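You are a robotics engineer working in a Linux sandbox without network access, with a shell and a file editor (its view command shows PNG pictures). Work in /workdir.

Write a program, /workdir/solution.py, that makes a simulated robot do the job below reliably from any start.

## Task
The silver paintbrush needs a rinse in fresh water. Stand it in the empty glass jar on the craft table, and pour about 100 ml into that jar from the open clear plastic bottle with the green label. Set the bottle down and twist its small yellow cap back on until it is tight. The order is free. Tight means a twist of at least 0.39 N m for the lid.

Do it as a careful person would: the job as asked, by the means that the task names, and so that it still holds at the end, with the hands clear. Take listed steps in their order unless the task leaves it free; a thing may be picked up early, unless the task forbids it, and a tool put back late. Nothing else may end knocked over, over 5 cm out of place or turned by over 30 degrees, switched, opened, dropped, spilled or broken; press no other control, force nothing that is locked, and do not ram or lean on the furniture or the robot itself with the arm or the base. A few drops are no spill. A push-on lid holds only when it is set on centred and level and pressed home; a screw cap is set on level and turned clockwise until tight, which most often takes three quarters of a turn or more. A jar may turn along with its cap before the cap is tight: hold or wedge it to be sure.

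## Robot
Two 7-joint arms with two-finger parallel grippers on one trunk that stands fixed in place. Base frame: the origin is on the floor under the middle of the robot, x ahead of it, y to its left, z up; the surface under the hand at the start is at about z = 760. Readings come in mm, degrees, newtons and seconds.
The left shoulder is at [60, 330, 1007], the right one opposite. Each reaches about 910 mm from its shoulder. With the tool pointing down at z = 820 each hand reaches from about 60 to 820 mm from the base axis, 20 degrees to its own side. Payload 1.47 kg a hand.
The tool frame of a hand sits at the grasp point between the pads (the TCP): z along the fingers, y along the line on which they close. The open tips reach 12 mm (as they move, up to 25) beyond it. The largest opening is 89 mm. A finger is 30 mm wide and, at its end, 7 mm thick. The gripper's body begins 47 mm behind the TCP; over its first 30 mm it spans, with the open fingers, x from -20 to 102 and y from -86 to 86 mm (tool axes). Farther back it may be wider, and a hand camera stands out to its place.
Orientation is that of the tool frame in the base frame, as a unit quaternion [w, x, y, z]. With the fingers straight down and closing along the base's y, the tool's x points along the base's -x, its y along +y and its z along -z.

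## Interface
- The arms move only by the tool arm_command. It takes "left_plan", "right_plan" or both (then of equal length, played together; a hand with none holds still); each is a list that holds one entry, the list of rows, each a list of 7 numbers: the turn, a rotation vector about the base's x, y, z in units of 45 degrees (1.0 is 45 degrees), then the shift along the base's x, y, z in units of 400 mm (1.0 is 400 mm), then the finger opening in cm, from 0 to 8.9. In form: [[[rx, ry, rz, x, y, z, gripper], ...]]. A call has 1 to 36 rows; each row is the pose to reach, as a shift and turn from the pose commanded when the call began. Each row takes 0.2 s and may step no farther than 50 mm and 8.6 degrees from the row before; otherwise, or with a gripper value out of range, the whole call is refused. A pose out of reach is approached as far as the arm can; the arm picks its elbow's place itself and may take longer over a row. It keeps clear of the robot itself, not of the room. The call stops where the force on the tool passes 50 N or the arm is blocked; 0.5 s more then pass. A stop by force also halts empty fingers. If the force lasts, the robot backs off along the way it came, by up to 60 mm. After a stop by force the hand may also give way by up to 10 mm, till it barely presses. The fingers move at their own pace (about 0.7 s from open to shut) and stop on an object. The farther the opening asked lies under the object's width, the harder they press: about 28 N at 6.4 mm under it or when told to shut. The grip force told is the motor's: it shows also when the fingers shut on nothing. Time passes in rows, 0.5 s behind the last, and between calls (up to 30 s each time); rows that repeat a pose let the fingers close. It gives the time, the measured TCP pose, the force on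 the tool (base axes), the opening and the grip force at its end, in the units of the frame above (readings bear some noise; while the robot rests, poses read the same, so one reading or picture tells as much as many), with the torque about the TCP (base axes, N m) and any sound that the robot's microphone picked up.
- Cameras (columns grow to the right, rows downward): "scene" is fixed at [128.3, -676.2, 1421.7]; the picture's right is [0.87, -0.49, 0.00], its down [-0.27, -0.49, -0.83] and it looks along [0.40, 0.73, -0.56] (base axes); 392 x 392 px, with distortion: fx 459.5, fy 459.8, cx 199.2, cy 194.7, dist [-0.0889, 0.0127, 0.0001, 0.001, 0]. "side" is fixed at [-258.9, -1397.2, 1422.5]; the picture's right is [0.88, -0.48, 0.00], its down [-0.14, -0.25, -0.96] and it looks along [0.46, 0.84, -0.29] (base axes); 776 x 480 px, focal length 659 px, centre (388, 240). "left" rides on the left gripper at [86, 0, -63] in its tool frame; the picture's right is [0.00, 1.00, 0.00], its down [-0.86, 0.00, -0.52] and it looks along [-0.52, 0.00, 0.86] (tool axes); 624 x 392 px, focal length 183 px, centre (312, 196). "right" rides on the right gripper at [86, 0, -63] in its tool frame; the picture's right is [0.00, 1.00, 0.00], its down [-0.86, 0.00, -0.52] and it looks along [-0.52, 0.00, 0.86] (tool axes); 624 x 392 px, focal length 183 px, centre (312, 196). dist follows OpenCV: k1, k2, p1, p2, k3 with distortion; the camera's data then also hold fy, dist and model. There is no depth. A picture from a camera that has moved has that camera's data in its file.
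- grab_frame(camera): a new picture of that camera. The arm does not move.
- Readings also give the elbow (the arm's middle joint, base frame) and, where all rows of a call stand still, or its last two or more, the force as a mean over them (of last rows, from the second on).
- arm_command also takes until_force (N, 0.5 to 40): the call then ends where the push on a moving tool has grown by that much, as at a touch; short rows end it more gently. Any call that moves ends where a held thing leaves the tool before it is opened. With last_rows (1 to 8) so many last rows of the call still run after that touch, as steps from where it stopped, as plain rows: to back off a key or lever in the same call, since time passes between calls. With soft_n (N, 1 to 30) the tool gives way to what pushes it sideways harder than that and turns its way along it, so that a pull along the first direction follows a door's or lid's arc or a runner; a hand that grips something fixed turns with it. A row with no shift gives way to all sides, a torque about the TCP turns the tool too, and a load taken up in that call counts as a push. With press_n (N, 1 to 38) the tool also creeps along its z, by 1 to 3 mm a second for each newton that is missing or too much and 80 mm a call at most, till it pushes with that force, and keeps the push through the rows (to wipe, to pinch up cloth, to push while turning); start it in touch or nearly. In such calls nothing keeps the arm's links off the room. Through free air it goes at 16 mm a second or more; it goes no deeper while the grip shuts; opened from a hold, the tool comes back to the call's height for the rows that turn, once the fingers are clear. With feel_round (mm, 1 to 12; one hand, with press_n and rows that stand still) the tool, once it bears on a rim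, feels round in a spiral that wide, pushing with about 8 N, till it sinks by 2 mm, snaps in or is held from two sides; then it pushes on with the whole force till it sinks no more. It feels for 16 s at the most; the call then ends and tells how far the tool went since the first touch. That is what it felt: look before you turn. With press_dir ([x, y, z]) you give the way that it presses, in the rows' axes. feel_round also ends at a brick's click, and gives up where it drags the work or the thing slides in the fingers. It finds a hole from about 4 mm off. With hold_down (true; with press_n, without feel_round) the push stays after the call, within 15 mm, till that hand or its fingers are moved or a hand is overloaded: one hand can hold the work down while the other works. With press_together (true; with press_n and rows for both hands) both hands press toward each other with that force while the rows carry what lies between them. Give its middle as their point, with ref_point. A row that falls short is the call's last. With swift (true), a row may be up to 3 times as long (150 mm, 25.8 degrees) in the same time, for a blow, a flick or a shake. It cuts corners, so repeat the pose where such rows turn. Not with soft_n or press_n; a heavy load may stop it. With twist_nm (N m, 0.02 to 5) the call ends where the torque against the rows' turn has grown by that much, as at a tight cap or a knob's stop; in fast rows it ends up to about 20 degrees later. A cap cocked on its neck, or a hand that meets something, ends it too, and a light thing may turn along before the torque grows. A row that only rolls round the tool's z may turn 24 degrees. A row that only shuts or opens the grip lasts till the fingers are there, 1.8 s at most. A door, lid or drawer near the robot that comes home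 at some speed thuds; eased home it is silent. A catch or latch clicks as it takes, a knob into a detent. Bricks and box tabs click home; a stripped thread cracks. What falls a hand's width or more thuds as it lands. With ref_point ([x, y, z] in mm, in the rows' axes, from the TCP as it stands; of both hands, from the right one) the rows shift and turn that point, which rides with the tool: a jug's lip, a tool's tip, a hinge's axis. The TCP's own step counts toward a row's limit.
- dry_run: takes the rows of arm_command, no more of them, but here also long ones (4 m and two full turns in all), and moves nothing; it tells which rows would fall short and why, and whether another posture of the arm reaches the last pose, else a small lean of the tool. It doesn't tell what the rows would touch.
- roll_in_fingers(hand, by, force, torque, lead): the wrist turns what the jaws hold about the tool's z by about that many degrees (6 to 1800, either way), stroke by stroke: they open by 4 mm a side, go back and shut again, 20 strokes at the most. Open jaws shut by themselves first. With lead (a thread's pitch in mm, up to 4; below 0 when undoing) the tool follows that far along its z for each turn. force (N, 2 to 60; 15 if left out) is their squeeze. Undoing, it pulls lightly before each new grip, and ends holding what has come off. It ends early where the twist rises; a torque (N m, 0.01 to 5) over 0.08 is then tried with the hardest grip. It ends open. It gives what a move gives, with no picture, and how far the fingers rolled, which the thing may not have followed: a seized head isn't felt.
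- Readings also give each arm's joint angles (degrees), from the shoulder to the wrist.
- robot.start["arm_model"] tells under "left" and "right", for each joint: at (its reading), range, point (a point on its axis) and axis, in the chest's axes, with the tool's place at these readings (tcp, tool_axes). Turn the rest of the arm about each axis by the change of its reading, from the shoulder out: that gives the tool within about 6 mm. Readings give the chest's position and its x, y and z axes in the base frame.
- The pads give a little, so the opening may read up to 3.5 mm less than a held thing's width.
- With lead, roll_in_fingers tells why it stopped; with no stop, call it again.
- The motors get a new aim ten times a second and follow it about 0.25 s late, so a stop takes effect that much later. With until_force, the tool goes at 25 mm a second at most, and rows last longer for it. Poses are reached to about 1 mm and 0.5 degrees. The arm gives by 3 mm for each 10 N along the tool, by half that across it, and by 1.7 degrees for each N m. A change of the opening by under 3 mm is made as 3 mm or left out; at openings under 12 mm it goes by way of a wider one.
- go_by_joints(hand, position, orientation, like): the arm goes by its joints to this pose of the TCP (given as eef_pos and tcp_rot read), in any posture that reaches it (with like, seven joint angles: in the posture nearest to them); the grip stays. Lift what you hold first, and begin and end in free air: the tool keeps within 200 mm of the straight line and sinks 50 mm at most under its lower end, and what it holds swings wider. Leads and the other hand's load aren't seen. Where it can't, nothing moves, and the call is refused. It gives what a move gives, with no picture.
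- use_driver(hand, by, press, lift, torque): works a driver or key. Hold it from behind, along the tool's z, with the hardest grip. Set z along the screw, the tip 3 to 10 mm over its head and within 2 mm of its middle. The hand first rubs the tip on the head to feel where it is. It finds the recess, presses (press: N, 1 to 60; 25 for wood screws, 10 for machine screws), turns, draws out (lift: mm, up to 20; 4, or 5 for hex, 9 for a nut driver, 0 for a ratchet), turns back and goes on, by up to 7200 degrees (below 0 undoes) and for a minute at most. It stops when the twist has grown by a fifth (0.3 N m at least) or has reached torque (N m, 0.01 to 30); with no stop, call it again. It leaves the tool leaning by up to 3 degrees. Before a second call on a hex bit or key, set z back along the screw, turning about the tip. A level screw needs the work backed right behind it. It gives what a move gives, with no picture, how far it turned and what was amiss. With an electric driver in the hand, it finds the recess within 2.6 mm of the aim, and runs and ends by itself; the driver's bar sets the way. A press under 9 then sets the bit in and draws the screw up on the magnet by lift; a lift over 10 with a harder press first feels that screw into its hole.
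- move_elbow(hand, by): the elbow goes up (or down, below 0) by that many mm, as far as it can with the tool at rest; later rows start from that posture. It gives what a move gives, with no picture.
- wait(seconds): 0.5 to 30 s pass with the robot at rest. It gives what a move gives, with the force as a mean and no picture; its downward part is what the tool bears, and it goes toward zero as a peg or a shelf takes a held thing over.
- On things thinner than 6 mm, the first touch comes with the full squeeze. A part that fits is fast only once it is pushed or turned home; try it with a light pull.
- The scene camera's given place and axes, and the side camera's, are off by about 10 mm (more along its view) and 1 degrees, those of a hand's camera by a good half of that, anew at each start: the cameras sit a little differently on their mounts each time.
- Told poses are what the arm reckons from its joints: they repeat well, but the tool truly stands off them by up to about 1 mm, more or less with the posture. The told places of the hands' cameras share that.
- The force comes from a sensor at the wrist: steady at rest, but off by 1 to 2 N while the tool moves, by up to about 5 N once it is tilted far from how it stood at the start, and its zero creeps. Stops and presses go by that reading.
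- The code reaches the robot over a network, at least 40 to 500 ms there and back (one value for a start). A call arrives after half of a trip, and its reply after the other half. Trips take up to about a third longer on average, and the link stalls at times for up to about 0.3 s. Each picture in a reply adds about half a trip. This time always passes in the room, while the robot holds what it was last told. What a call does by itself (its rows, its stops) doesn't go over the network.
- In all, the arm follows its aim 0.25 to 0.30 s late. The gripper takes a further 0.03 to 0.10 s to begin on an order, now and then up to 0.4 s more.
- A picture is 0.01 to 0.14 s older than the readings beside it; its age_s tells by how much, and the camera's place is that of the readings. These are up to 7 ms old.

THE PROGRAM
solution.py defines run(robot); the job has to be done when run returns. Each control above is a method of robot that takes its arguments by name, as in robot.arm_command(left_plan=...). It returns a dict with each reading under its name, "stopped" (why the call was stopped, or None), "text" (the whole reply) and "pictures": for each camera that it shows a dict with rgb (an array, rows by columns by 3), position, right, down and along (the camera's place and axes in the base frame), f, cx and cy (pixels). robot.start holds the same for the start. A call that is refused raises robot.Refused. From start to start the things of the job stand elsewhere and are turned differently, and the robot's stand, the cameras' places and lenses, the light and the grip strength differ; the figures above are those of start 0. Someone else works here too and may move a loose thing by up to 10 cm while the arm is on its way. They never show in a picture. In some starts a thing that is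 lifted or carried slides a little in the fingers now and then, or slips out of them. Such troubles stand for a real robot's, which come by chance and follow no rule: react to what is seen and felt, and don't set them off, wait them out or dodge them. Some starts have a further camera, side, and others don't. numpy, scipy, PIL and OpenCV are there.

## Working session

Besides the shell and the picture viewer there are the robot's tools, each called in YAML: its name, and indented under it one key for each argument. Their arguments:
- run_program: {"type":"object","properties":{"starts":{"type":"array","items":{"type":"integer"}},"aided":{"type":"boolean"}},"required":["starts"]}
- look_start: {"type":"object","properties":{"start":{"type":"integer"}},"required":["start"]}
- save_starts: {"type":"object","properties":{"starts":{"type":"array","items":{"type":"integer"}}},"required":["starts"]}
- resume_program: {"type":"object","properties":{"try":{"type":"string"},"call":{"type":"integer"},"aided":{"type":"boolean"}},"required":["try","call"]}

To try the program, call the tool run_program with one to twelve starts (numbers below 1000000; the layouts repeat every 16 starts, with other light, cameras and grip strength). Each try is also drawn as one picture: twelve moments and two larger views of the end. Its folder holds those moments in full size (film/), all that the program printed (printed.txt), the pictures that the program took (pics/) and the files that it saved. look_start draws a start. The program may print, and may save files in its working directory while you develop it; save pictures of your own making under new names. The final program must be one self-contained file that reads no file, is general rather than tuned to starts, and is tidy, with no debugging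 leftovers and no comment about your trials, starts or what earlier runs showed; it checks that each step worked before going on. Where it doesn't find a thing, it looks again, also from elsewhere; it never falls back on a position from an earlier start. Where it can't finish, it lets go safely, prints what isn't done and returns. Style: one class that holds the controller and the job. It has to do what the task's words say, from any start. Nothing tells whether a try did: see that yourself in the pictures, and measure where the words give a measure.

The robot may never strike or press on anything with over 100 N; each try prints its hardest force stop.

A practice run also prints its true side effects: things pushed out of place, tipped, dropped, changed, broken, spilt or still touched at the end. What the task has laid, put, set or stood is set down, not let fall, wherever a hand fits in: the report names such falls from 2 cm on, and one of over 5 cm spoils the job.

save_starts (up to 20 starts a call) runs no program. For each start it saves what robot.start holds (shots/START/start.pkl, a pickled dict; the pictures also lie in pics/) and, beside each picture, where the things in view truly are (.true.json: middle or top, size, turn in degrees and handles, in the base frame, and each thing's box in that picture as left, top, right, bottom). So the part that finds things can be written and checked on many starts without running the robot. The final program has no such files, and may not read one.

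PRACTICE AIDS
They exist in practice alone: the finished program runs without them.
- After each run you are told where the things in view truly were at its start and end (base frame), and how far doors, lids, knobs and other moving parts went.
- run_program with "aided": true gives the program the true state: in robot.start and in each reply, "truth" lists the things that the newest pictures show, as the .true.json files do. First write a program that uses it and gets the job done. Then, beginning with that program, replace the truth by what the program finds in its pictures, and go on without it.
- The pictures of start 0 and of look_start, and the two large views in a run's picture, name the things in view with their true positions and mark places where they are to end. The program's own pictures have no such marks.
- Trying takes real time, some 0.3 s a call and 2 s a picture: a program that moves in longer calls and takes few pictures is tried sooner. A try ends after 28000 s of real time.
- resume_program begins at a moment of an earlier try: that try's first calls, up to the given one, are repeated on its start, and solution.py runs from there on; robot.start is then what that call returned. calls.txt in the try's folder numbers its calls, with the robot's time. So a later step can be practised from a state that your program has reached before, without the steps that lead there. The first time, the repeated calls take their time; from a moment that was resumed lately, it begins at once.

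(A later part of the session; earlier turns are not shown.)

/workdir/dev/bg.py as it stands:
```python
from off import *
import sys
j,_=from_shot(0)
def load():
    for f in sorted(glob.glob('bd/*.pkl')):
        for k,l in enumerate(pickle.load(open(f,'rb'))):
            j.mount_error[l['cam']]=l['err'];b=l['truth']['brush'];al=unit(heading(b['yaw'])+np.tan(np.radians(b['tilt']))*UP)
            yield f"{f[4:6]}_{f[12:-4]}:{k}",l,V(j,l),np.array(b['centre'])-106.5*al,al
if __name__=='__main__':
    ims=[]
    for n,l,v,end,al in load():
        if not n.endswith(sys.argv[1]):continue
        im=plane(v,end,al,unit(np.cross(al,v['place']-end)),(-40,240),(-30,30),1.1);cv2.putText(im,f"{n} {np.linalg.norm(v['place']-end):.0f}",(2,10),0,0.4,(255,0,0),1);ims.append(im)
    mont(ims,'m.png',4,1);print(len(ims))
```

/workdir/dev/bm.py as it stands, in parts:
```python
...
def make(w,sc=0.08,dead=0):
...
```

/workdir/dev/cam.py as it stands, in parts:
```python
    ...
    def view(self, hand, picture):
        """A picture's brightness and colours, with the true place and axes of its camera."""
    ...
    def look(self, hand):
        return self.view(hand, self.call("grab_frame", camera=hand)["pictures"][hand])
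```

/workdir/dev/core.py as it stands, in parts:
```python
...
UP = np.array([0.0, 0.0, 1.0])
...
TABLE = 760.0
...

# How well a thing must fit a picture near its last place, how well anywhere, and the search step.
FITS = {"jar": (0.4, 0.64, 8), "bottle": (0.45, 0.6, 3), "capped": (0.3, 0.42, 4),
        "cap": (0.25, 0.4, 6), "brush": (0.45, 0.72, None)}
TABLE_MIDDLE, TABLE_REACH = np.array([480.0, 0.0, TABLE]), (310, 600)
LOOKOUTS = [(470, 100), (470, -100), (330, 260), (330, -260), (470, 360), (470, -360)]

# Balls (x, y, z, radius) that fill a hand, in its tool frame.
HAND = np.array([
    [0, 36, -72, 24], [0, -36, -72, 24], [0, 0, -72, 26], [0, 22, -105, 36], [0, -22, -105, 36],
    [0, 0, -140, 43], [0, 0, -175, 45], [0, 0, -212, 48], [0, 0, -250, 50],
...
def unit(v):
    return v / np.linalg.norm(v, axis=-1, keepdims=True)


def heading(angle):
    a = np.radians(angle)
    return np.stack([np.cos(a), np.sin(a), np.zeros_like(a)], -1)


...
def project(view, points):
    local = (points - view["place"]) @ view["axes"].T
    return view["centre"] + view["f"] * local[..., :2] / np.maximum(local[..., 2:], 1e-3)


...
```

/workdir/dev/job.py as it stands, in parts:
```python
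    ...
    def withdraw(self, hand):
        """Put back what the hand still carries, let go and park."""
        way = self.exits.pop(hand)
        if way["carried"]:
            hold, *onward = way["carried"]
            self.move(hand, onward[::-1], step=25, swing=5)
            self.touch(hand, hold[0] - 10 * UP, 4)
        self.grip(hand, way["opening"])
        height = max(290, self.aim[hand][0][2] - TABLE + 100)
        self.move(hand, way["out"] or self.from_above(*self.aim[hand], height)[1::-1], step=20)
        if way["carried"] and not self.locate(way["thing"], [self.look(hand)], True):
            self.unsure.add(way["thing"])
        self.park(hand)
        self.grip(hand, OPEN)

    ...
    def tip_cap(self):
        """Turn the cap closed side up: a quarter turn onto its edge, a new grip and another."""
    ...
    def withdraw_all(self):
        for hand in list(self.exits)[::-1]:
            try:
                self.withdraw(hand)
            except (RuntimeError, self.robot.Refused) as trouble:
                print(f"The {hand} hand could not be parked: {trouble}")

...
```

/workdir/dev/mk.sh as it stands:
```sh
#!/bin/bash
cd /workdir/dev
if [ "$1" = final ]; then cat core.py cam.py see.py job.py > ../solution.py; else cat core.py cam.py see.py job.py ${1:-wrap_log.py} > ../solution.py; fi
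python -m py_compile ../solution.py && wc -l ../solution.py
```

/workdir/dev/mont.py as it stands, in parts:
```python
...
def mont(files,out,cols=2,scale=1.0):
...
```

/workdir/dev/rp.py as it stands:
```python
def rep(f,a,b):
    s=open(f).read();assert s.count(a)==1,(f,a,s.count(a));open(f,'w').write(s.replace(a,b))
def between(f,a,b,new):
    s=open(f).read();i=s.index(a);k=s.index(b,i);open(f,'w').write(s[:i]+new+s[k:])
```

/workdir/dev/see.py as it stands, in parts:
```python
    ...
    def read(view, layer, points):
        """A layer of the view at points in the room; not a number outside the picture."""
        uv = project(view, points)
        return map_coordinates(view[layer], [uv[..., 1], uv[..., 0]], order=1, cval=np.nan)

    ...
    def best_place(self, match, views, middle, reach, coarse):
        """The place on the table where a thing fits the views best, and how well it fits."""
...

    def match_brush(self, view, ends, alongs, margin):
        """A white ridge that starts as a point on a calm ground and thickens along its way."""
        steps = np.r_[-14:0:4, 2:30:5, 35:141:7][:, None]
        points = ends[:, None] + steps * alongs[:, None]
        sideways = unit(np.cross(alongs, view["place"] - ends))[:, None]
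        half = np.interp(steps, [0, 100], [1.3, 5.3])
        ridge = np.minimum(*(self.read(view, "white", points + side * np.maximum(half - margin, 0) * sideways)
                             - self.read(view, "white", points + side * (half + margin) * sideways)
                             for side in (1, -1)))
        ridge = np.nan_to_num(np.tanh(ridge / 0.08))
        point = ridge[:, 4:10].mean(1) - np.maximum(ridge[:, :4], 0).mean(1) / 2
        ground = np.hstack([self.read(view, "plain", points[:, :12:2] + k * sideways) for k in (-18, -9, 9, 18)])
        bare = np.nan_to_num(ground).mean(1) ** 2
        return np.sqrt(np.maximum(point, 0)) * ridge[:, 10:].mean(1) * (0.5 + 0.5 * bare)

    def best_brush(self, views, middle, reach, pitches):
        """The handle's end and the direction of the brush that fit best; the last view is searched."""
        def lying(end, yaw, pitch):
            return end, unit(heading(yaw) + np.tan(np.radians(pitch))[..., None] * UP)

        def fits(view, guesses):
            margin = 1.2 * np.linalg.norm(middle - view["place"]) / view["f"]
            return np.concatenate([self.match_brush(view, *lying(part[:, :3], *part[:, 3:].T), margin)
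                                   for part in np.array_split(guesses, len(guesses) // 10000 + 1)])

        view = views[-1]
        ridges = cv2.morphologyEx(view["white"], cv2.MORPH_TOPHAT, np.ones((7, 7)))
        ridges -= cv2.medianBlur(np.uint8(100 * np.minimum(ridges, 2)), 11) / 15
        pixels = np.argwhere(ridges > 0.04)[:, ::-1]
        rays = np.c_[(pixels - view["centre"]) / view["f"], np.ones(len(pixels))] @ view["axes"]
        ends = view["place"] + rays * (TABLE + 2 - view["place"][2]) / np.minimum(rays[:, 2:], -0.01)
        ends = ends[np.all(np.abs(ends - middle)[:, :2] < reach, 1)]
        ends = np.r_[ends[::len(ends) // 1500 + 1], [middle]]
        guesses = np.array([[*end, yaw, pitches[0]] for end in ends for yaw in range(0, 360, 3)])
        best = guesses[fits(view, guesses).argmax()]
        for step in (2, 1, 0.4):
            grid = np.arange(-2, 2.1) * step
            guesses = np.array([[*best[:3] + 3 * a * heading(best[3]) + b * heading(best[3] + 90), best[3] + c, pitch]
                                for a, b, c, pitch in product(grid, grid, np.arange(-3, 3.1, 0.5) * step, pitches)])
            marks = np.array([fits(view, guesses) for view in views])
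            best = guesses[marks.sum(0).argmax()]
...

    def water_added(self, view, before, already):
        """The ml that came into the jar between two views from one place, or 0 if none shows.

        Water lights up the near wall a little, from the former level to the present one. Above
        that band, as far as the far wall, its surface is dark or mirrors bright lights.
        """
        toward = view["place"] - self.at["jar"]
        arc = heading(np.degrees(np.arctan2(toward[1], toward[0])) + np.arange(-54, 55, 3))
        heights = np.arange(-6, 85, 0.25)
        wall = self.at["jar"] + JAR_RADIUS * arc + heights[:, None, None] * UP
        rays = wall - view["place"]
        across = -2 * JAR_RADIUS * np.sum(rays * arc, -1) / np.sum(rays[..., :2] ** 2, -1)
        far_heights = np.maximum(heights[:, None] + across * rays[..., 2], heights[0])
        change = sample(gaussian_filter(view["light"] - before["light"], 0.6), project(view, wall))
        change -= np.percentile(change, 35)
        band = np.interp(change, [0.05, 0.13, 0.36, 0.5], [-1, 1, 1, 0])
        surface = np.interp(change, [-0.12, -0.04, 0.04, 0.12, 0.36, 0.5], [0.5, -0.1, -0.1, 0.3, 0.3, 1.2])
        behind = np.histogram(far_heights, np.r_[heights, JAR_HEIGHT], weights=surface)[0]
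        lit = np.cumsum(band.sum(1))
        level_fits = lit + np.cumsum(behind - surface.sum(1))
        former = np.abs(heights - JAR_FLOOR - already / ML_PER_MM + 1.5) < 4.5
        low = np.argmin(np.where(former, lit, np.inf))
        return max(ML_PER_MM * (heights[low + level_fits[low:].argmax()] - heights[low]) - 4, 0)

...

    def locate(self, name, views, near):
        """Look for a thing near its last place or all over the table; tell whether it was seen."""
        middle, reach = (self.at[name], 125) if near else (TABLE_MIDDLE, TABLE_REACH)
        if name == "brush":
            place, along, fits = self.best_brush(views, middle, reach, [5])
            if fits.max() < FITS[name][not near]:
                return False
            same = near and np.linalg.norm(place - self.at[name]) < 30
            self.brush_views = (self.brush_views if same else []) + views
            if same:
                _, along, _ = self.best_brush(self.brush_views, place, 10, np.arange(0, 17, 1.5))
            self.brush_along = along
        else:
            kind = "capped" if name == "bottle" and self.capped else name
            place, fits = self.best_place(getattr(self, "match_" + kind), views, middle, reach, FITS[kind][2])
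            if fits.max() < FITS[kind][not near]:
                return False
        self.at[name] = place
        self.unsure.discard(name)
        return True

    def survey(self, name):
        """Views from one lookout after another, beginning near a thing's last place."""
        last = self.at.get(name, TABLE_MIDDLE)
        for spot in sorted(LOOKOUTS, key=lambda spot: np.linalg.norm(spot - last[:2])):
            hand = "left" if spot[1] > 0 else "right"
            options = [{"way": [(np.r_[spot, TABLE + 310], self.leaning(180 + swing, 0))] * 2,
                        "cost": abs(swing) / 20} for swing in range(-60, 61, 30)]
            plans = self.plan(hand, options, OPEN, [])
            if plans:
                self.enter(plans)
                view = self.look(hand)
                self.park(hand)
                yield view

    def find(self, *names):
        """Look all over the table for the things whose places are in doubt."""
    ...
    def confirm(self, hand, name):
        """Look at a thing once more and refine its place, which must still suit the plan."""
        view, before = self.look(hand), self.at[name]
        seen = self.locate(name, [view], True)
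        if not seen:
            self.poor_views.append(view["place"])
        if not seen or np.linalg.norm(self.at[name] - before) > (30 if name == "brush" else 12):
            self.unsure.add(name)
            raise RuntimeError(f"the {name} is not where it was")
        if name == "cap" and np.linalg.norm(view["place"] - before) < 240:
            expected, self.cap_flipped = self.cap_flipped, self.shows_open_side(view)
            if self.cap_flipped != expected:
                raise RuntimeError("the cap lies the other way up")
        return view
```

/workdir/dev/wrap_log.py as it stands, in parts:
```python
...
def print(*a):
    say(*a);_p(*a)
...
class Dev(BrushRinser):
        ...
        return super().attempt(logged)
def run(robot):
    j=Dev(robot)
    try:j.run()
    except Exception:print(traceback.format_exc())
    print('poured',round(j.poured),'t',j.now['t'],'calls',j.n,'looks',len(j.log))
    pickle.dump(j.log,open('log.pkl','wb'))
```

```bash
cd /workdir/dev; cat > bm2.py <<'E'
from bg import *
from bm import make
import sys
def cands(view,middle,reach,th,pl):
    smooth=gaussian_filter(view['white'],0.6)
    ridges = cv2.morphologyEx(smooth, cv2.MORPH_TOPHAT, np.ones((7, 7)))
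    calm=gaussian_filter(view['plain'],4)
    pixels = np.argwhere((ridges > th)&(calm>pl))[:, ::-1]
    rays = np.c_[(pixels - view["centre"]) / view["f"], np.ones(len(pixels))] @ view["axes"]
    ends = view["place"] + rays * (TABLE + 2 - view["place"][2]) / np.minimum(rays[:, 2:], -0.01)
    return ends[np.all(np.abs(ends - middle)[:, :2] < reach, 1)]
m=make(.2,.06)
for n,l,v,end,al in load():
    if not l['tag'].startswith(('find','survey')):continue
    o=[];margin=1.2*np.linalg.norm(TABLE_MIDDLE-v['place'])/v['f']
    for th,pl in ((.03,.6),(.05,.6),(.05,.75),(.08,.6)):
        E=cands(v,TABLE_MIDDLE,TABLE_REACH,th,pl);near=E[np.linalg.norm(E-end,axis=1)<30];s=0
        if len(near):
            G=np.array([[*e,y] for e in near for y in range(75,106,3)]);s=m(v,G[:,:3],unit(heading(G[:,3])+.087*UP),margin).max()
        o.append(f"{len(E):5d} {s:.2f}")
    print(n,*o,sep=' | ')
E
time python bm2.py
```

```text
15_0:0 |  6152 0.73 |  4648 0.62 |  3849 0.62 |  3286 0.00
15_0:1 |  4011 0.92 |  3278 0.85 |  2323 0.85 |  2546 0.85
15_0:4 |  3916 0.97 |  3214 0.94 |  2270 0.94 |  2508 0.94
15_0:7 |  3834 0.86 |  3161 0.86 |  2192 0.86 |  2509 0.75
15_5:0 |  2446 0.92 |  1927 0.92 |   986 0.92 |  1511 0.91
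16_0:0 |  5694 0.81 |  4227 0.74 |  3451 0.74 |  3028 0.65
16_18:0 |  4672 0.90 |  3516 0.90 |  2344 0.90 |  2483 0.77
16_19:0 |  8503 0.67 |  2322 0.67 |  1743 0.67 |  1486 0.67
16_20:0 |  3742 0.81 |  2833 0.65 |  2074 0.65 |  2072 0.59
16_23:0 |  6140 0.81 |  4722 0.81 |  4150 0.81 |  3361 0.81
16_24:0 |  5579 0.82 |  3758 0.82 |  2862 0.82 |  2426 0.82
16_9:0 |  4599 0.89 |  3653 0.89 |  3056 0.89 |  2723 0.78
17_22:0 |  2284 0.76 |  1790 0.76 |  1014 0.76 |  1318 0.72
17_25:0 |  8033 0.80 |  2853 0.80 |  2002 0.80 |  2021 0.80
17_26:0 |  3426 0.78 |  2447 0.75 |  1712 0.75 |  1694 0.75
17_27:0 |  8996 0.76 |  3238 0.76 |  2789 0.76 |  2276 0.76
17_28:0 |  4268 0.85 |  3176 0.00 |  2264 0.00 |  2102 0.00
17_28:1 |  4921 -0.00 |  2944 -0.00 |  2401 0.00 |  2157 0.00
17_28:2 |  2839 0.09 |  1844 0.04 |  1240 0.04 |   994 0.04
17_28:3 |  3412 -0.00 |  1891 -0.00 |  1400 -0.00 |  1320 -0.00
17_28:4 |  2477 0.58 |  1771 0.00 |  1055 0.00 |  1130 0.00
17_28:5 |  4056 0.89 |  2279 0.00 |  1948 0.00 |  1481 0.00
17_29:0 |  4314 0.57 |  2798 0.52 |  2272 0.52 |  1807 0.00
17_29:1 |  5445 0.89 |  4122 0.87 |  3233 0.87 |  3084 0.85
17_30:0 |  6174 0.84 |  4342 0.66 |  3508 0.66 |  2836 0.00
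17_31:0 |  5525 0.94 |  3710 0.94 |  2732 0.94 |  2833 0.89
17_33:0 |  5615 0.78 |  4329 0.78 |  3831 0.78 |  3162 0.78
17_34:0 |  5549 0.89 |  4308 0.89 |  3289 0.89 |  3232 0.85
18_27:0 |  6954 0.81 |  3775 0.80 |  3392 0.80 |  2727 0.80
18_36:0 |  3965 0.84 |  2640 0.84 |  2096 0.84 |  1833 0.81
18_37:0 |  1581 0.85 |  1088 0.75 |   677 0.75 |   764 0.64
18_38:0 |  3942 0.67 |  1606 0.65 |  1130 0.65 |  1080 0.65
18_38:3 |  7256 0.89 |  1917 0.80 |   963 0.80 |  1327 0.70
18_39:0 |  7434 0.79 |  3478 0.68 |  2635 0.68 |  2392 0.00
18_40:0 |  5321 0.90 |  3964 0.90 |  2599 0.90 |  2702 0.90
18_41:0 |  3715 0.93 |  2799 0.93 |  1947 0.93 |  1947 0.93
18_42:0 |  3191 0.75 |  2344 0.75 |  1675 0.75 |  1688 0.72
18_43:0 |  4934 0.64 |  2520 0.58 |  1901 0.58 |  1888 0.00
18_43:1 |  6965 0.74 |  3311 0.74 |  2338 0.74 |  2494 0.74
18_43:2 |  4970 0.07 |  2308 0.07 |  1690 0.07 |  1525 0.07
18_43:3 |  5410 -0.00 |  2791 0.00 |  1967 0.00 |  1957 0.00
18_43:4 |  6542 0.62 |  3930 0.55 |  3177 0.55 |  2715 0.00
18_43:5 |  4134 0.00 |  2468 0.00 |  1153 0.00 |  1688 0.00
18_43:7 |  6063 0.48 |  3966 0.42 |  3218 0.42 |  2666 0.00
18_44:0 |  4236 0.87 |  3170 0.87 |  2296 0.87 |  2139 0.77
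real	0m4.947s
user	0m5.053s
sys	0m0.084s
```

```bash
cd /workdir/runs; awk '/STEP stand_brush/{f=1} f' 018_start38/out.txt | grep -E 'LOOK|fit|^!|==' | head -12 | cut -c1-170;  awk '/STEP close_bottle/{f=1} f' 018_start39/out.txt | grep -E 'LOOK|fit|^!|==| T ' | head -30 | cut -c1-170
```

```text
== STEP stand_brush 307.4
   LOOK 48 left survey<find
     fit brush [ 629.9 -136.7  762. ] [ 3.5 99.6  8.7] [94.1]
   LOOK 49 right confirm<take
     fit brush [ 631.6 -129.5  762. ] [ 0.  99.6  8.7] [81.8]
     fit brush [ 631.  -139.7  762. ] [-2.9 98.7 15.6] [92.1 83.3]
   LOOK 50 right confirm<take
     fit brush [ 626.8 -159.4  762. ] [ 0.9 99.6  8.7] [95.]
! stand_brush 181 347.1 the brush is not where it was ['take', 'confirm']
== STEP stand_brush 358.5
   LOOK 51 right survey<find
     fit brush [ 629.2 -142.   762. ] [ 3.  99.6  8.7] [95.2]
== STEP close_bottle 252.1
   LOOK 42 left confirm<take
     fit cap [397.8 120.6] [50.] err [-2.2  0.6]
   LOOK 43 left confirm<take
     fit cap [398.8 120.4] [48.] err [-1.2  0.4]
      T cap [400.0, 120.0, 787.0] yaw -90.0 tilt 0
      T cap [399.0, 120.0, 1019.0] yaw -90.0 tilt 0
      T cap [437.0, -16.0, 1020.0] yaw -90.0 tilt 0
   LOOK 44 left confirm<take
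     fit bottle [434.2 -14. ] [77.] err [-1.8  0. ]
   LOOK 45 left confirm<take
     fit bottle [434.2 -14. ] [76.] err [-1.8  0. ]
      T bottle [434.0, -14.0, 867.0] yaw 91.0 tilt 0
   LOOK 46 left confirm<seat_cap
     fit bottle [432.8 -14. ] [44.] err [-1.2  0. ]
! close_bottle 156 302.3 the bottle is not where it was ['seat_cap', 'confirm']
      T cap [400.0, 121.0, 786.0] yaw -90.0 tilt 0
      T cap [400.0, 120.0, 767.0] yaw -90.0 tilt 0
   LOOK 47 left withdraw<withdraw_all
     fit cap [398.2 120.6] [50.] err [-1.8  0.6]
== STEP close_bottle 330.6
   LOOK 48 right survey<find
     fit bottle [433.6 -14. ] [109.] err [-0.4  0. ]
   LOOK 49 right confirm<take
     fit cap [400.  121.6] [51.] err [0.  1.6]
   LOOK 50 right confirm<take
     fit cap [399.4 119.8] [45.] err [-0.6 -0.2]
      T cap [399.0, 119.0, 785.0] yaw -90.0 tilt 0
      T cap [398.0, 120.0, 1019.0] yaw -90.0 tilt 0
      T cap [433.0, -15.0, 1019.0] yaw -90.0 tilt 0
```

```bash
cd /workdir/dev; cat > e.py <<'E'
from rp import *
between('see.py','    def match_brush','    def water_added','''    def match_brush(self, view, ends, alongs, margin):
        """A white ridge that starts as a point on a calm ground and thickens along its way.

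        In bright light it stands out on one side only, against its shadow.
        """
        steps = np.r_[-14:0:4, 2:30:5, 35:141:7][:, None]
        points = ends[:, None] + steps * alongs[:, None]
        sideways = unit(np.cross(alongs, view["place"] - ends))[:, None]
        half = np.interp(steps, [0, 100], [1.3, 5.3])
        drops = [self.read(view, "white", points + side * np.maximum(half - margin, 0) * sideways)
                 - self.read(view, "white", points + side * (half + margin) * sideways)
                 for side in (1, -1)]
        ridge = np.minimum(*drops) + 0.2 * np.clip(np.maximum(*drops), 0, 0.2)
        ridge = np.nan_to_num(np.tanh(ridge / 0.06))
        point = ridge[:, 4:10].mean(1) - np.maximum(ridge[:, :4], 0).mean(1) / 2
        ground = np.hstack([self.read(view, "plain", points[:, :12:2] + k * sideways)
                            for k in (-18, -9, 9, 18)])
        bare = np.nan_to_num(ground).mean(1) ** 2
        return np.sqrt(np.maximum(point, 0)) * ridge[:, 10:].mean(1) * (0.5 + 0.5 * bare)

    def best_brush(self, views, middle, reach, pitches):
        """The handle's end and the direction that fit the views best, and how well they fit."""
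        def lying(end, yaw, pitch):
            return end, unit(heading(yaw) + np.tan(np.radians(pitch))[..., None] * UP)

        def fits(view, guesses):
            margin = 1.2 * np.linalg.norm(middle - view["place"]) / view["f"]
            parts = np.array_split(guesses, len(guesses) // 10000 + 1)
            return np.concatenate([self.match_brush(view, *lying(part[:, :3], *part[:, 3:].T), margin)
                                   for part in parts])

        view = views[-1]
        ridges = cv2.morphologyEx(gaussian_filter(view["white"], 0.6), cv2.MORPH_TOPHAT, np.ones((7, 7)))
        pixels = np.argwhere((ridges > 0.03) & (gaussian_filter(view["plain"], 4) > 0.65))[:, ::-1]
        rays = np.c_[(pixels - view["centre"]) / view["f"], np.ones(len(pixels))] @ view["axes"]
        ends = view["place"] + rays * (TABLE + 2 - view["place"][2]) / np.minimum(rays[:, 2:], -0.01)
        ends = ends[np.all(np.abs(ends - middle)[:, :2] < reach, 1)]
        ends = np.r_[ends[::len(ends) // 6000 + 1], [middle]]
        yaws = np.arange(0, 360, 4)
        guesses = np.c_[np.repeat(ends, len(yaws), 0), np.tile(yaws, len(ends))]
        guesses = np.c_[guesses, np.full(len(guesses), pitches[0])]
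        leaders = guesses[np.argsort(fits(view, guesses))[-60 // len(pitches):]]
        for step in (1.5, 0.8, 0.4):
            grid = np.arange(-2, 2.1) * step
            guesses = np.array([
                [*best[:3] + 3 * a * heading(best[3]) + b * heading(best[3] + 90), best[3] + c, pitch]
                for best in leaders for a, b, c, pitch in product(grid, grid, np.r_[grid, grid / 2], pitches)])
            marks = np.array([fits(view, guesses) for view in views])
            leaders = guesses[[marks.sum(0).argmax()]]
        return *lying(leaders[0, :3], *leaders[0, 3:]), marks[:, marks.sum(0).argmax()]

''')
E
python e.py; cat > bm3.py <<'E'
from bg import *
import sys
prev=None
for n,l,v,end,al in load():
    t0=time.time();far=l['tag'].startswith(('find','survey'))
    if far:p,a,f=j.best_brush([v],TABLE_MIDDLE,TABLE_REACH,[5])
    else:p,a,f=j.best_brush([v],end*[1,1,0]+[3,8,762],125,[5])
    s=f"{n} {'far' if far else 'near'} {np.linalg.norm(v['place']-end):.0f} fit {f[0]:.2f} err {(p-end)[:2].round()} {time.time()-t0:.1f}s"
    if np.linalg.norm(p-end)<40:
        views=[v] if far or not prev else prev+[v];prev=views
        if len(views)>1:
            _,a,_=j.best_brush(views,p,10,np.arange(0,17,1.5));s+=f" spot {(p+55*a-end-55*al).round(1)} tip {(p+213*a-end-213*al).round()}"
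    else:prev=None
    print(s,flush=True)
E
time python bm3.py
```

```text
15_0:0 far 516 fit 0.90 err [ 5. 19.] 4.0s
15_0:1 far 435 fit 0.99 err [-0.  6.] 2.7s
15_0:2 near 410 fit 0.96 err [-2. -5.] 0.7s spot [-1.7 -4.4  1.1] tip [-1. -3. -6.]
15_0:3 near 204 fit 0.94 err [-2. -5.] 0.9s spot [-1.9 -4.4  2.5] tip [-3. -4. -0.]
15_0:4 far 436 fit 0.98 err [ 2. -0.] 2.7s
15_0:5 near 409 fit 0.94 err [-1. -5.] 0.7s spot [-2.3 -5.6  3.1] tip [-5. -6.  7.]
15_0:6 near 202 fit 0.94 err [-1. -4.] 1.0s spot [-0.7 -3.9  0.2] tip [ 0. -3. -4.]
15_0:7 far 439 fit 0.98 err [2. 7.] 2.5s
15_5:0 far 513 fit 0.98 err [5. 3.] 1.6s
15_5:1 near 417 fit 0.99 err [ 3. -2.] 0.4s spot [ 1.2 -2.2  4. ] tip [-4. -3.  5.]
15_5:2 near 162 fit 0.91 err [ 0. -1.] 1.1s spot [ 0.2 -1.3  4. ] tip [-1. -2.  5.]
16_0:0 far 516 fit 0.93 err [ 3. 12.] 3.5s
16_0:1 near 410 fit 0.95 err [-2. -5.] 0.6s spot [-3.8 -5.   4. ] tip [-9. -5.  5.]
16_0:2 near 215 fit 0.94 err [-1. -4.] 0.8s spot [-2.1 -4.5  4. ] tip [-4. -5.  5.]
16_18:0 far 485 fit 0.96 err [1. 5.] 2.7s
16_18:1 near 418 fit 0.93 err [ 2. -1.] 0.5s spot [ 3.9 -0.5 -0.3] tip [ 10.   1. -11.]
16_18:2 near 215 fit 0.93 err [ 0. -3.] 0.9s spot [ 0.7 -3.1  1.1] tip [ 2. -2. -6.]
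16_19:0 far 512 fit 0.92 err [ 4. -4.] 2.7s
16_19:1 near 413 fit 0.95 err [ 0. -3.] 0.6s spot [-1.6 -3.6  4. ] tip [-7. -4.  5.]
16_19:2 near 211 fit 0.93 err [ 0. -7.] 0.8s spot [ 0.2 -7.1  2.5] tip [-1. -7. -0.]
16_20:0 far 541 fit 0.87 err [ 8. 18.] 2.2s
16_20:1 near 426 fit 0.99 err [ 2. -0.] 0.4s spot [ 3.4  0.3 -0.3] tip [  8.   2. -11.]
16_20:2 near 171 fit 0.90 err [ 0. -3.] 0.7s spot [-0.3 -2.8  2.5] tip [-2. -2. -0.]
16_23:0 far 515 fit 0.94 err [ 7. 14.] 3.7s
16_23:1 near 438 fit 0.98 err [ 3. 11.] 0.4s spot [ 5.4 11.7  1.1] tip [11. 13. -6.]
16_23:2 near 235 fit 0.95 err [ 2. -5.] 1.0s spot [ 1.7 -4.6  1.1] tip [ 1. -4. -6.]
16_24:0 far 482 fit 0.98 err [ 2. 18.] 3.3s
16_24:1 near 413 fit 0.92 err [1. 2.] 0.5s spot [ 3.2  2.7 -1.7] tip [  9.   5. -17.]
16_24:2 near 224 fit 0.94 err [ 0. -5.] 0.8s spot [ 0.  -4.5  2.5] tip [-1. -4. -0.]
16_9:0 far 469 fit 0.98 err [3. 5.] 2.8s
16_9:1 near 411 fit 0.99 err [ 2. -4.] 0.8s spot [ 0.2 -3.6  4. ] tip [-4. -4.  5.]
16_9:2 near 183 fit 0.88 err [ 0. -3.] 2.1s spot [-0.4 -3.6  4. ] tip [-2. -4.  5.]
17_22:0 far 504 fit 0.95 err [ 3. 21.] 1.6s
17_22:1 near 421 fit 0.95 err [ 0. -2.] 0.6s spot [-2.  -2.3  4. ] tip [-8. -3.  5.]
17_22:2 near 222 fit 0.95 err [ 0. -6.] 0.9s spot [-0.  -6.   2.5] tip [-1. -6. -0.]
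17_25:0 far 477 fit 0.95 err [ 2. 18.] 2.5s
17_25:1 near 411 fit 0.93 err [ 1. -2.] 1.0s spot [ 1.3 -1.5  1.1] tip [ 1. -0. -6.]
17_25:2 near 212 fit 0.89 err [ 2. -5.] 1.7s spot [ 1.5 -4.3  1.1] tip [ 1. -3. -6.]
17_26:0 far 463 fit 0.98 err [ 2. 20.] 2.1s
17_26:1 near 415 fit 0.91 err [ 2. -3.] 0.7s spot [ 3.5 -2.3  1.1] tip [ 8. -1. -6.]
17_26:2 near 228 fit 0.91 err [ 2. -4.] 0.8s spot [ 1.3 -4.   2.5] tip [ 0. -4. -0.]
17_27:0 far 519 fit 0.96 err [ 8. 17.] 2.8s
17_27:1 near 388 fit 0.95 err [-1.  6.] 0.5s spot [-2.3  5.5  4. ] tip [-6.  5.  5.]
17_27:2 near 163 fit 0.88 err [ 1. -1.] 0.8s spot [ 0.5 -1.1  2.5] tip [-0. -1. -0.]
17_28:0 far 500 fit 0.91 err [4. 0.] 2.7s
17_28:1 far 474 fit 0.81 err [ 18. 238.] 3.1s
17_28:2 far 653 fit 0.79 err [ 51. 174.] 1.9s
17_28:3 far 605 fit 0.95 err [ 24. 264.] 2.2s
17_28:4 far 631 fit 0.82 err [ 9. 17.] 1.6s
17_28:5 far 563 fit 0.95 err [4. 4.] 2.6s
17_28:6 near 435 fit 0.98 err [ 3. -3.] 0.5s spot [ 2.5 -2.7  2.5] tip [ 2. -2. -0.]
17_28:7 near 185 fit 0.91 err [ 0. -2.] 0.8s spot [ 0.1 -1.5  2.5] tip [-1. -1. -0.]
17_29:0 far 549 fit 0.87 err [ 4. 17.] 2.7s
17_29:1 far 485 fit 0.97 err [ 6. 17.] 3.3s
17_29:2 near 431 fit 0.94 err [ 3. -1.] 0.5s spot [ 0.  -0.9  2.5] tip [-8. -1. -0.]
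17_29:3 near 222 fit 0.91 err [ 1. -6.] 0.9s spot [ 0.  -6.1  4. ] tip [-3. -6.  5.]
17_30:0 far 536 fit 0.86 err [ 6. 12.] 3.8s
17_30:1 near 426 fit 0.95 err [-0. 11.] 0.5s spot [-1.  11.6  2.5] tip [-3. 12. -0.]
17_30:2 near 218 fit 0.92 err [ 0. -5.] 0.9s spot [ 0.2 -4.6  1.1] tip [-0. -4. -6.]
17_31:0 far 468 fit 0.97 err [4. 3.] 3.3s
17_31:1 near 407 fit 0.98 err [ 0. 18.] 0.7s spot [-0.7 17.9  2.5] tip [-3. 18. -0.]
17_31:2 near 178 fit 0.87 err [ 1. -3.] 1.6s spot [-0.1 -3.4  4. ] tip [-2. -4.  5.]
17_33:0 far 516 fit 0.93 err [ 4. 18.] 3.4s
17_33:1 near 409 fit 0.98 err [-2.  9.] 0.4s spot [-5.   8.3  5.4] tip [-14.   7.  11.]
17_33:2 near 154 fit 0.89 err [-0. -2.] 0.7s spot [-0.6 -1.9  2.5] tip [-2. -1. -0.]
17_34:0 far 483 fit 0.97 err [2. 3.] 3.2s
17_34:1 near 417 fit 0.95 err [0. 7.] 0.5s spot [-0.7  7.4  2.5] tip [-4.  8. -0.]
17_34:2 near 214 fit 0.95 err [-0. -6.] 0.9s spot [-0.4 -5.4  2.5] tip [-1. -5. -0.]
18_27:0 far 519 fit 0.90 err [4. 2.] 2.4s
18_27:1 near 441 fit 0.98 err [ 4. -0.] 0.8s spot [ 3.8 -0.1  1.1] tip [ 4.  1. -6.]
18_27:2 near 186 fit 0.90 err [ 0. -3.] 1.3s spot [-0.4 -2.4  2.5] tip [-2. -2. -0.]
18_36:0 far 550 fit 0.93 err [ 5. -2.] 2.5s
18_36:1 near 422 fit 1.00 err [ 1. -2.] 0.4s spot [ 0.3 -1.6  2.5] tip [-3. -1. -0.]
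18_36:2 near 167 fit 0.90 err [ 1. -3.] 0.8s spot [ 0.7 -2.2  1.1] tip [ 1. -1. -6.]
18_37:0 far 515 fit 0.95 err [ 4. -2.] 1.2s
18_37:1 near 415 fit 0.97 err [ 0. -2.] 0.4s spot [ 1.5 -1.5 -0.3] tip [  5.   0. -11.]
18_37:2 near 158 fit 0.89 err [-0. -0.] 1.0s spot [-0.2 -0.   2.5] tip [-1.  0. -0.]
18_38:0 far 512 fit 0.95 err [ 3. 26.] 2.7s
18_38:1 near 421 fit 0.97 err [ 1. -1.] 0.5s spot [-1.  -0.8  2.5] tip [-7. -0. -0.]
18_38:2 near 229 fit 0.95 err [ 1. -4.] 1.1s spot [-0.  -3.6  2.5] tip [-2. -3. -0.]
18_38:3 far 447 fit 0.96 err [3. 9.] 2.4s
18_38:4 near 404 fit 0.98 err [ 2. -0.] 0.5s spot [ 2.8 -0.1  2.5] tip [ 4.  0. -0.]
18_38:5 near 210 fit 0.92 err [-0. -4.] 1.1s spot [ 0.1 -3.4  2.5] tip [ 1. -3. -0.]
18_39:0 far 515 fit 0.90 err [0. 1.] 2.5s
18_39:1 near 395 fit 0.96 err [-0.  5.] 0.4s spot [ 1.1  5.3 -0.3] tip [  5.   7. -11.]
18_39:2 near 138 fit 0.87 err [ 1. -2.] 0.8s spot [ 1.7 -1.6  1.1] tip [ 3. -1. -6.]
18_40:0 far 477 fit 1.00 err [ 2. -0.] 3.4s
18_40:1 near 398 fit 0.90 err [ 1. -5.] 0.6s spot [-0.6 -4.8  4. ] tip [-5. -5.  5.]
18_40:2 near 197 fit 0.92 err [ 0. -7.] 1.0s spot [-0.3 -6.6  2.5] tip [-2. -6. -0.]
18_41:0 far 474 fit 0.99 err [3. 9.] 2.6s
18_41:1 near 412 fit 0.98 err [ 0. 17.] 0.9s spot [-1.7 16.4  4. ] tip [-7. 16.  5.]
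18_41:2 near 183 fit 0.88 err [ 0. -3.] 2.4s spot [ 0.5 -2.8  4. ] tip [ 2. -3.  5.]
18_42:0 far 466 fit 0.98 err [4. 9.] 2.2s
18_42:1 near 424 fit 0.90 err [2. 4.] 0.5s spot [0.6 4.  2.5] tip [-2.  4. -0.]
18_42:2 near 225 fit 0.91 err [ 0. -4.] 1.0s spot [-0.4 -4.3  4. ] tip [-2. -5.  5.]
18_43:0 far 518 fit 0.84 err [ 3. 15.] 3.5s
18_43:1 far 476 fit 0.84 err [5. 2.] 2.6s
18_43:2 far 681 fit 0.62 err [ 49. 175.] 3.6s
18_43:3 far 592 fit 0.88 err [ 12. 267.] 3.9s
18_43:4 far 668 fit 0.77 err [ 3. -4.] 2.4s
18_43:5 far 538 fit 0.87 err [ 5. 22.] 2.7s
18_43:6 near 488 fit 0.00 err [15. -4.] 0.3s spot [ 65.1 -81.4  -6.1] tip [ 208. -305.  -33.]
18_43:7 far 668 fit 0.65 err [ 44. 164.] 4.4s
18_44:0 far 497 fit 0.97 err [3. 7.] 3.0s
18_44:1 near 433 fit 0.99 err [ 1. -3.] 0.6s spot [ 1.2 -2.8  1.1] tip [ 1. -2. -6.]
18_44:2 near 180 fit 0.88 err [-0.  1.] 0.9s spot [-1.2  0.7  2.5] tip [-3.  1. -0.]
real	3m36.598s
user	3m36.522s
sys	0m0.244s
```

```bash
cd /workdir/dev; cat > bm4.py <<'E'
from bg import *
ims=[]
for n,l,v,end,al in load():
    if n not in('17_28:1','17_28:2','17_28:3','18_43:3'):continue
    p,a,f=j.best_brush([v],TABLE_MIDDLE,TABLE_REACH,[5]);im=np.ascontiguousarray(v['rgb'][...,::-1])
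    for q,c in ((p+a*np.array([[-10],[220]]),(0,0,255)),(end+al*np.array([[-10],[220]]),(0,255,0))):
        for u in project(v,q).astype(int):cv2.circle(im,tuple(u.tolist()),2,c,-1)
    ims.append(im)
mont(ims,'m.png',2,1)
E
python bm4.py
```

```text
(no output)
```

View /workdir/dev/m.png

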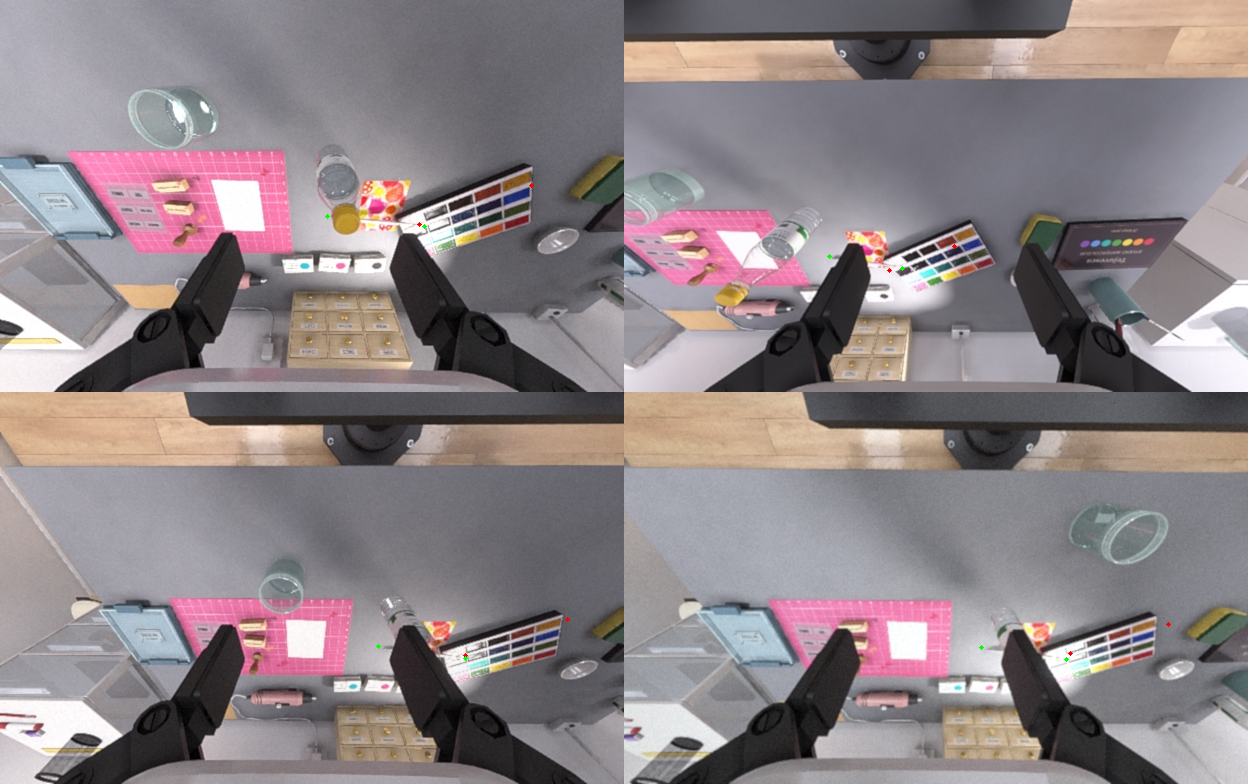

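```bash
cd /workdir/dev; cat > e.py <<'E'
from rp import *
rep('core.py','"brush": (0.45, 0.72, None)}','"brush": (0.72, 0.82, None)}')
rep('core.py','LOOKOUTS = [(470, 100), (470, -100), (330, 260)','LOOKOUTS = [(470, 100), (470, -100), (590, 0), (330, 260)')
between('see.py','    def locate','    def survey','''    def locate(self, name, views, near):
        """Look for a thing near its last place or all over the table; tell whether it was seen.

        A faint match counts where the thing was expected; elsewhere it leaves the place in doubt.
        """
        middle, reach = (self.at[name], 125) if near else (TABLE_MIDDLE, TABLE_REACH)
        kind = "capped" if name == "bottle" and self.capped else name
        faint, clear, step = FITS[kind]
        if name == "brush":
            place, along, fits = self.best_brush(views, middle, reach, [5])
        else:
            place, fits = self.best_place(getattr(self, "match_" + kind), views, middle, reach, step)
        expected = near and np.linalg.norm(place - middle) < LEEWAY[name]
        if fits.max() < (faint if expected else clear):
            self.unsure.add(name)
            return False
        if name == "brush":
            self.brush_views = (self.brush_views if expected else []) + views
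            if expected:
                _, along, _ = self.best_brush(self.brush_views, place, 10, np.arange(0, 17, 1.5))
            self.brush_along = along
        self.at[name] = place
        self.unsure.discard(name)
        return True

''')
rep('see.py','''        for spot in sorted(LOOKOUTS, key=lambda spot: np.linalg.norm(spot - last[:2])):
''','''        remote = np.linalg.norm(LOOKOUTS - last[:2], axis=1) + self.dice.uniform(0, 150 * self.variety, len(LOOKOUTS))
        for spot in LOOKOUTS[remote.argsort()]:
''')
rep('see.py','''        seen = self.locate(name, [view], True)
        if not seen:
            self.poor_views.append(view["place"])
        if not seen or np.linalg.norm(self.at[name] - before) > (30 if name == "brush" else 12):
            self.unsure.add(name)
            raise RuntimeError(f"the {name} is not where it was")
''','''        if not self.locate(name, [view], True):
            self.poor_views.append(view["place"])
            raise RuntimeError(f"the {name} is not seen where it was")
        if np.linalg.norm(self.at[name] - before) >= LEEWAY[name]:
            raise RuntimeError(f"the {name} is not where it was")
''')
rep('job.py','''        if way["carried"] and not self.locate(way["thing"], [self.look(hand)], True):
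            self.unsure.add(way["thing"])
''','''        if way["carried"]:
            self.locate(way["thing"], [self.look(hand)], True)
''')
between('core.py','# How well a thing must','TABLE_MIDDLE,','''# How well a thing must fit a picture where it is expected, how well elsewhere, and the search step.
FITS = {"jar": (0.38, 0.64, 8), "bottle": (0.35, 0.62, 3), "capped": (0.3, 0.45, 4),
        "cap": (0.22, 0.4, 6), "brush": (0.72, 0.82, None)}
LEEWAY = {"jar": 12, "bottle": 12, "cap": 12, "brush": 40}
''')
between('core.py','LOOKOUTS = ','\n\n# Balls (x','''LOOKOUTS = np.array([(470, 100), (470, -100), (590, 0), (330, 260), (330, -260), (470, 360), (470, -360)])''')
E
python e.py; ./mk.sh; cd ../runs; grep -h -B1 -E "not where it was" 01[678]*/out.txt | grep fit | head -40; echo; for k in jar bottle capped cap; do echo $k; grep -h -A1 -E 'LOOK.* (confirm|withdraw)' 01[78]*/out.txt | grep "fit $k " | sed -E 's/.*\] \[ *([0-9-]+)\..*err.*/\1/' | sort -n | head -12 | tr '\n' ' '; echo; done
```

```text
1236 ../solution.py
     fit jar [ 297.4 -179.7] [80.] err [0.4 1.3]
     fit jar [250.3  38.3] [83.] err [-6.7  2.3]
     fit bottle [603.2 -71.6] [26.] err [ 48.2 -31.6]
     fit bottle [602.6 -70.4] [27.] err [ 47.6 -30.4]
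     fit jar [322.9 -50.4] [59.] err [1.9 3.6]
     fit bottle [555.2 -42.4] [33.] err [ 1.2 -0.4]
     fit jar [ 222.  -293.5] [68.] err [-5.   1.5]
     fit bottle [602.6 -73.2] [26.] err [ 47.6 -33.2]
     fit bottle [317.8  17.2] [120.] err [-0.2 -0.8]
     fit capped [454.1 248.1] [27.] err [136.1 230.1]
     fit bottle [492.8 -39.2] [82.] err [-1.2  0.8]
     fit brush [ 451.5 -242.5  762. ] [99.6  0.3  8.7] [29.3]
     fit brush [606.  105.7 762. ] [-55.7  82.6   8.7] [54.6]
     fit brush [ 502.8 -274.9  762. ] [ -4.9 -99.5   8.7] [23.2]
     fit brush [609.6 103.3 762. ] [-57.6  81.3   8.7] [56.9]
     fit brush [ 452.6 -240.1  762. ] [99.5 -4.   8.7] [27.1]
     fit brush [608.  103.9 762. ] [-55.4  82.8   8.7] [56.3]
     fit brush [ 455.2 -240.8  762. ] [99.6 -2.3  8.7] [29.2]
     fit brush [607.  103.4 762. ] [-56.7  81.9   8.7] [57.1]
     fit brush [ 446.5 -240.8  762. ] [99.5 -4.9  8.7] [14.8]
     fit brush [ 512.  -193.8  762. ] [-76.8  63.5   8.7] [90.1]
     fit brush [535.9 -37.  762. ] [59.8 79.7  8.7] [8.4]
     fit brush [ 361.9 -274.2  762. ] [ 98.  -17.6   8.7] [0.]
     fit brush [488.4  67.8 762. ] [ 98.  -17.6   8.7] [0.]
     fit brush [ 500.5 -182.4  762. ] [-77.4  62.7   8.7] [91.4]
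     fit jar [343.5 -32.1] [79.] err [-0.5 -0.1]
     fit jar [ 304.  -502.9] [84.] err [-2.  -3.9]
     fit brush [ 626.8 -159.4  762. ] [ 0.9 99.6  8.7] [95.]
     fit jar [ 335.1 -285.9] [57.] err [-3.9 -0.9]
     fit bottle [432.8 -14. ] [44.] err [-1.2  0. ]
     fit brush [754.5 253.4 762. ] [-53.8  83.8   8.7] [58.9]
     fit brush [757.5 248.  762. ] [-53.8  83.8   8.7] [57.7]
     fit brush [770.  235.1 762. ] [-57.1  81.6   8.7] [55.8]
     fit brush [649.6  92.  762. ] [-51.3  85.4   8.7] [67.8]

jar
44 48 51 52 53 55 55 56 57 58 58 59 
bottle
26 44 57 58 60 62 62 63 63 63 63 65 
capped
27 61 61 62 62 63 63 64 65 65 66 66 
cap
30 38 41 43 45 45 45 45 45 46 46 46 
```

```bash
cd /workdir/dev; python - <<'E'
s=open('wrap_log.py').read()
s=s.replace('''def run(robot):
    j=Dev(robot)''','''class Flip(Dev):
    def pour(s):
        s.find('bottle','jar','cap')
        for _ in range(3):
            s.tip_cap();s.withdraw_all()
            if 'cap' in s.unsure:break
        print('flipped at',s.n)
    def stand_brush(s):pass
def run(robot):
    j=Flip(robot)''')
open('wrap_flip.py','w').write(s)
E
./mk.sh wrap_flip.py
```

```text
1244 ../solution.py
```

run_program:
  starts: [45,46,47,48,49]
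  aided: true

```text
start 45: the program ran to its end; ended at 251 s after 112 calls; force stops 0; side effects: none; picture: runs/019_start45/film.png
truly, at the start (base frame, mm): round paintbrush middle [676.0, -52.0, 777.0], turned 90.0 degrees; rinse jar top [334.0, -322.0, 765.0], turned -14.0 degrees; water bottle middle [298.0, -31.0, 866.0], turned 85.0 degrees; rinsing jar middle [334.0, -322.0, 810.0], turned -14.0 degrees; lid middle [400.0, 70.0, 766.0], turned -90.0 degrees
truly, at the end (base frame, mm): round paintbrush middle [676.0, -52.0, 777.0], turned 90.0 degrees; rinse jar top [334.0, -322.0, 765.0], turned -14.0 degrees; water bottle middle [299.0, -31.0, 866.0], turned 87.0 degrees; rinsing jar middle [334.0, -322.0, 810.0], turned -14.0 degrees; lid middle [299.0, -31.0, 970.0], turned -25.0 degrees
flipped at 33
poured 0 t 250.8 calls 112 looks 15

start 46: the program ran to its end; ended at 280 s after 132 calls; force stops 0; side effects: none; picture: runs/019_start46/film.png
truly, at the start (base frame, mm): round paintbrush middle [626.0, -51.0, 777.0], turned 90.0 degrees; rinse jar top [320.0, -340.0, 765.0], turned -84.0 degrees; water bottle middle [328.0, 3.0, 866.0], turned -76.0 degrees; rinsing jar middle [320.0, -340.0, 810.0], turned -84.0 degrees; lid middle [350.0, 70.0, 766.0], turned -90.0 degrees; rust paint pan middle [544.0, 180.0, 774.0], turned -60.0 degrees; ochre paint pan middle [517.0, 228.0, 773.0], turned -60.0 degrees; sepia paint pan middle [571.0, 133.0, 774.0], turned -60.0 degrees; black paint pan middle [598.0, 85.0, 774.0], turned -60.0 degrees; violet paint pan middle [581.0, 201.0, 774.0], turned -60.0 degrees
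truly, at the end (base frame, mm): round paintbrush middle [626.0, -51.0, 777.0], turned 90.0 degrees; rinse jar top [320.0, -340.0, 765.0], turned -84.0 degrees; water bottle middle [327.0, 3.0, 866.0], turned -76.0 degrees; rinsing jar middle [320.0, -340.0, 810.0], turned -84.0 degrees; sponge middle [515.0, 420.0, 776.0]; happy birthday stamp middle [525.0, -520.0, 774.0], turned -86.0 degrees
flipped at 52
poured 0 t 279.6 calls 132 looks 17

start 47: the program ran to its end; ended at 323 s after 131 calls; force stops 0; side effects: none; picture: runs/019_start47/film.png
truly, at the start (base frame, mm): round paintbrush middle [626.0, 48.0, 777.0], turned 90.0 degrees; rinse jar top [327.0, 72.0, 765.0], turned -132.0 degrees; water bottle middle [540.0, -38.0, 866.0], turned 27.0 degrees; rinsing jar middle [327.0, 72.0, 810.0], turned -132.0 degrees; lid middle [350.0, 170.0, 766.0], turned -90.0 degrees; ochre paint pan middle [517.0, 328.0, 773.0], turned -60.0 degrees; rust paint pan middle [544.0, 280.0, 774.0], turned -60.0 degrees
truly, at the end (base frame, mm): round paintbrush middle [626.0, 48.0, 777.0], turned 90.0 degrees; rinse jar top [327.0, 72.0, 765.0], turned -132.0 degrees; water bottle middle [539.0, -38.0, 866.0], turned 29.0 degrees; rinsing jar middle [327.0, 72.0, 810.0], turned -132.0 degrees; happy birthday stamp middle [525.0, -420.0, 774.0], turned -86.0 degrees; sponge middle [515.0, 520.0, 776.0]; ochre paint pan middle [517.0, 328.0, 773.0], turned -60.0 degrees
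flipped at 52
poured 0 t 322.7 calls 131 looks 17

start 48: the program ran to its end; ended at 296 s after 113 calls; force stops 0; side effects: none; picture: runs/019_start48/film.png
truly, at the start (base frame, mm): round paintbrush middle [626.0, -52.0, 777.0], turned 90.0 degrees; rinse jar top [324.0, -156.0, 765.0], turned -31.0 degrees; water bottle middle [421.0, -47.0, 866.0], turned -77.0 degrees; rinsing jar middle [324.0, -156.0, 810.0], turned -31.0 degrees; lid middle [350.0, 70.0, 766.0], turned -90.0 degrees; sepia paint pan middle [571.0, 133.0, 774.0], turned -60.0 degrees; rust paint pan middle [544.0, 180.0, 774.0], turned -60.0 degrees; black paint pan middle [598.0, 85.0, 774.0], turned -60.0 degrees; ochre paint pan middle [517.0, 228.0, 773.0], turned -60.0 degrees; white paint pan middle [626.0, 37.0, 774.0], turned -60.0 degrees; navy paint pan middle [608.0, 153.0, 774.0], turned -60.0 degrees; violet paint pan middle [581.0, 201.0, 774.0], turned -60.0 degrees; indigo paint pan middle [635.0, 106.0, 774.0], turned -60.0 degrees; watercolour box middle [623.0, 162.0, 770.0], turned -60.0 degrees; balloon card middle [596.0, -38.0, 760.0], turned -90.0 degrees; cobalt paint pan middle [554.0, 249.0, 773.0], turned -60.0 degrees
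truly, at the end (base frame, mm): round paintbrush middle [626.0, -52.0, 777.0], turned 90.0 degrees; rinse jar top [324.0, -156.0, 765.0], turned -31.0 degrees; water bottle middle [421.0, -48.0, 866.0], turned -78.0 degrees; rinsing jar middle [324.0, -156.0, 810.0], turned -31.0 degrees; sponge middle [515.0, 420.0, 776.0]; lid middle [421.0, -48.0, 970.0], turned 42.0 degrees; happy birthday stamp middle [525.0, -520.0, 774.0], turned -86.0 degrees
flipped at 33
poured 0 t 295.3 calls 113 looks 15

start 49: the program ran to its end; ended at 242 s after 117 calls; force stops 0; side effects: none; picture: runs/019_start49/film.png
truly, at the start (base frame, mm): round paintbrush middle [676.0, -2.0, 777.0], turned 90.0 degrees; rinse jar top [341.0, -227.0, 765.0], turned -159.0 degrees; water bottle middle [497.0, -54.0, 866.0], turned -122.0 degrees; rinsing jar middle [341.0, -227.0, 810.0], turned -159.0 degrees; lid middle [400.0, 120.0, 766.0], turned -90.0 degrees
truly, at the end (base frame, mm): round paintbrush middle [676.0, -2.0, 777.0], turned 90.0 degrees; rinse jar top [341.0, -227.0, 765.0], turned -159.0 degrees; water bottle middle [498.0, -55.0, 866.0], turned -120.0 degrees; rinsing jar middle [341.0, -227.0, 810.0], turned -159.0 degrees; lid middle [498.0, -55.0, 970.0], turned -40.0 degrees
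flipped at 38
poured 0 t 242.4 calls 117 looks 16
```

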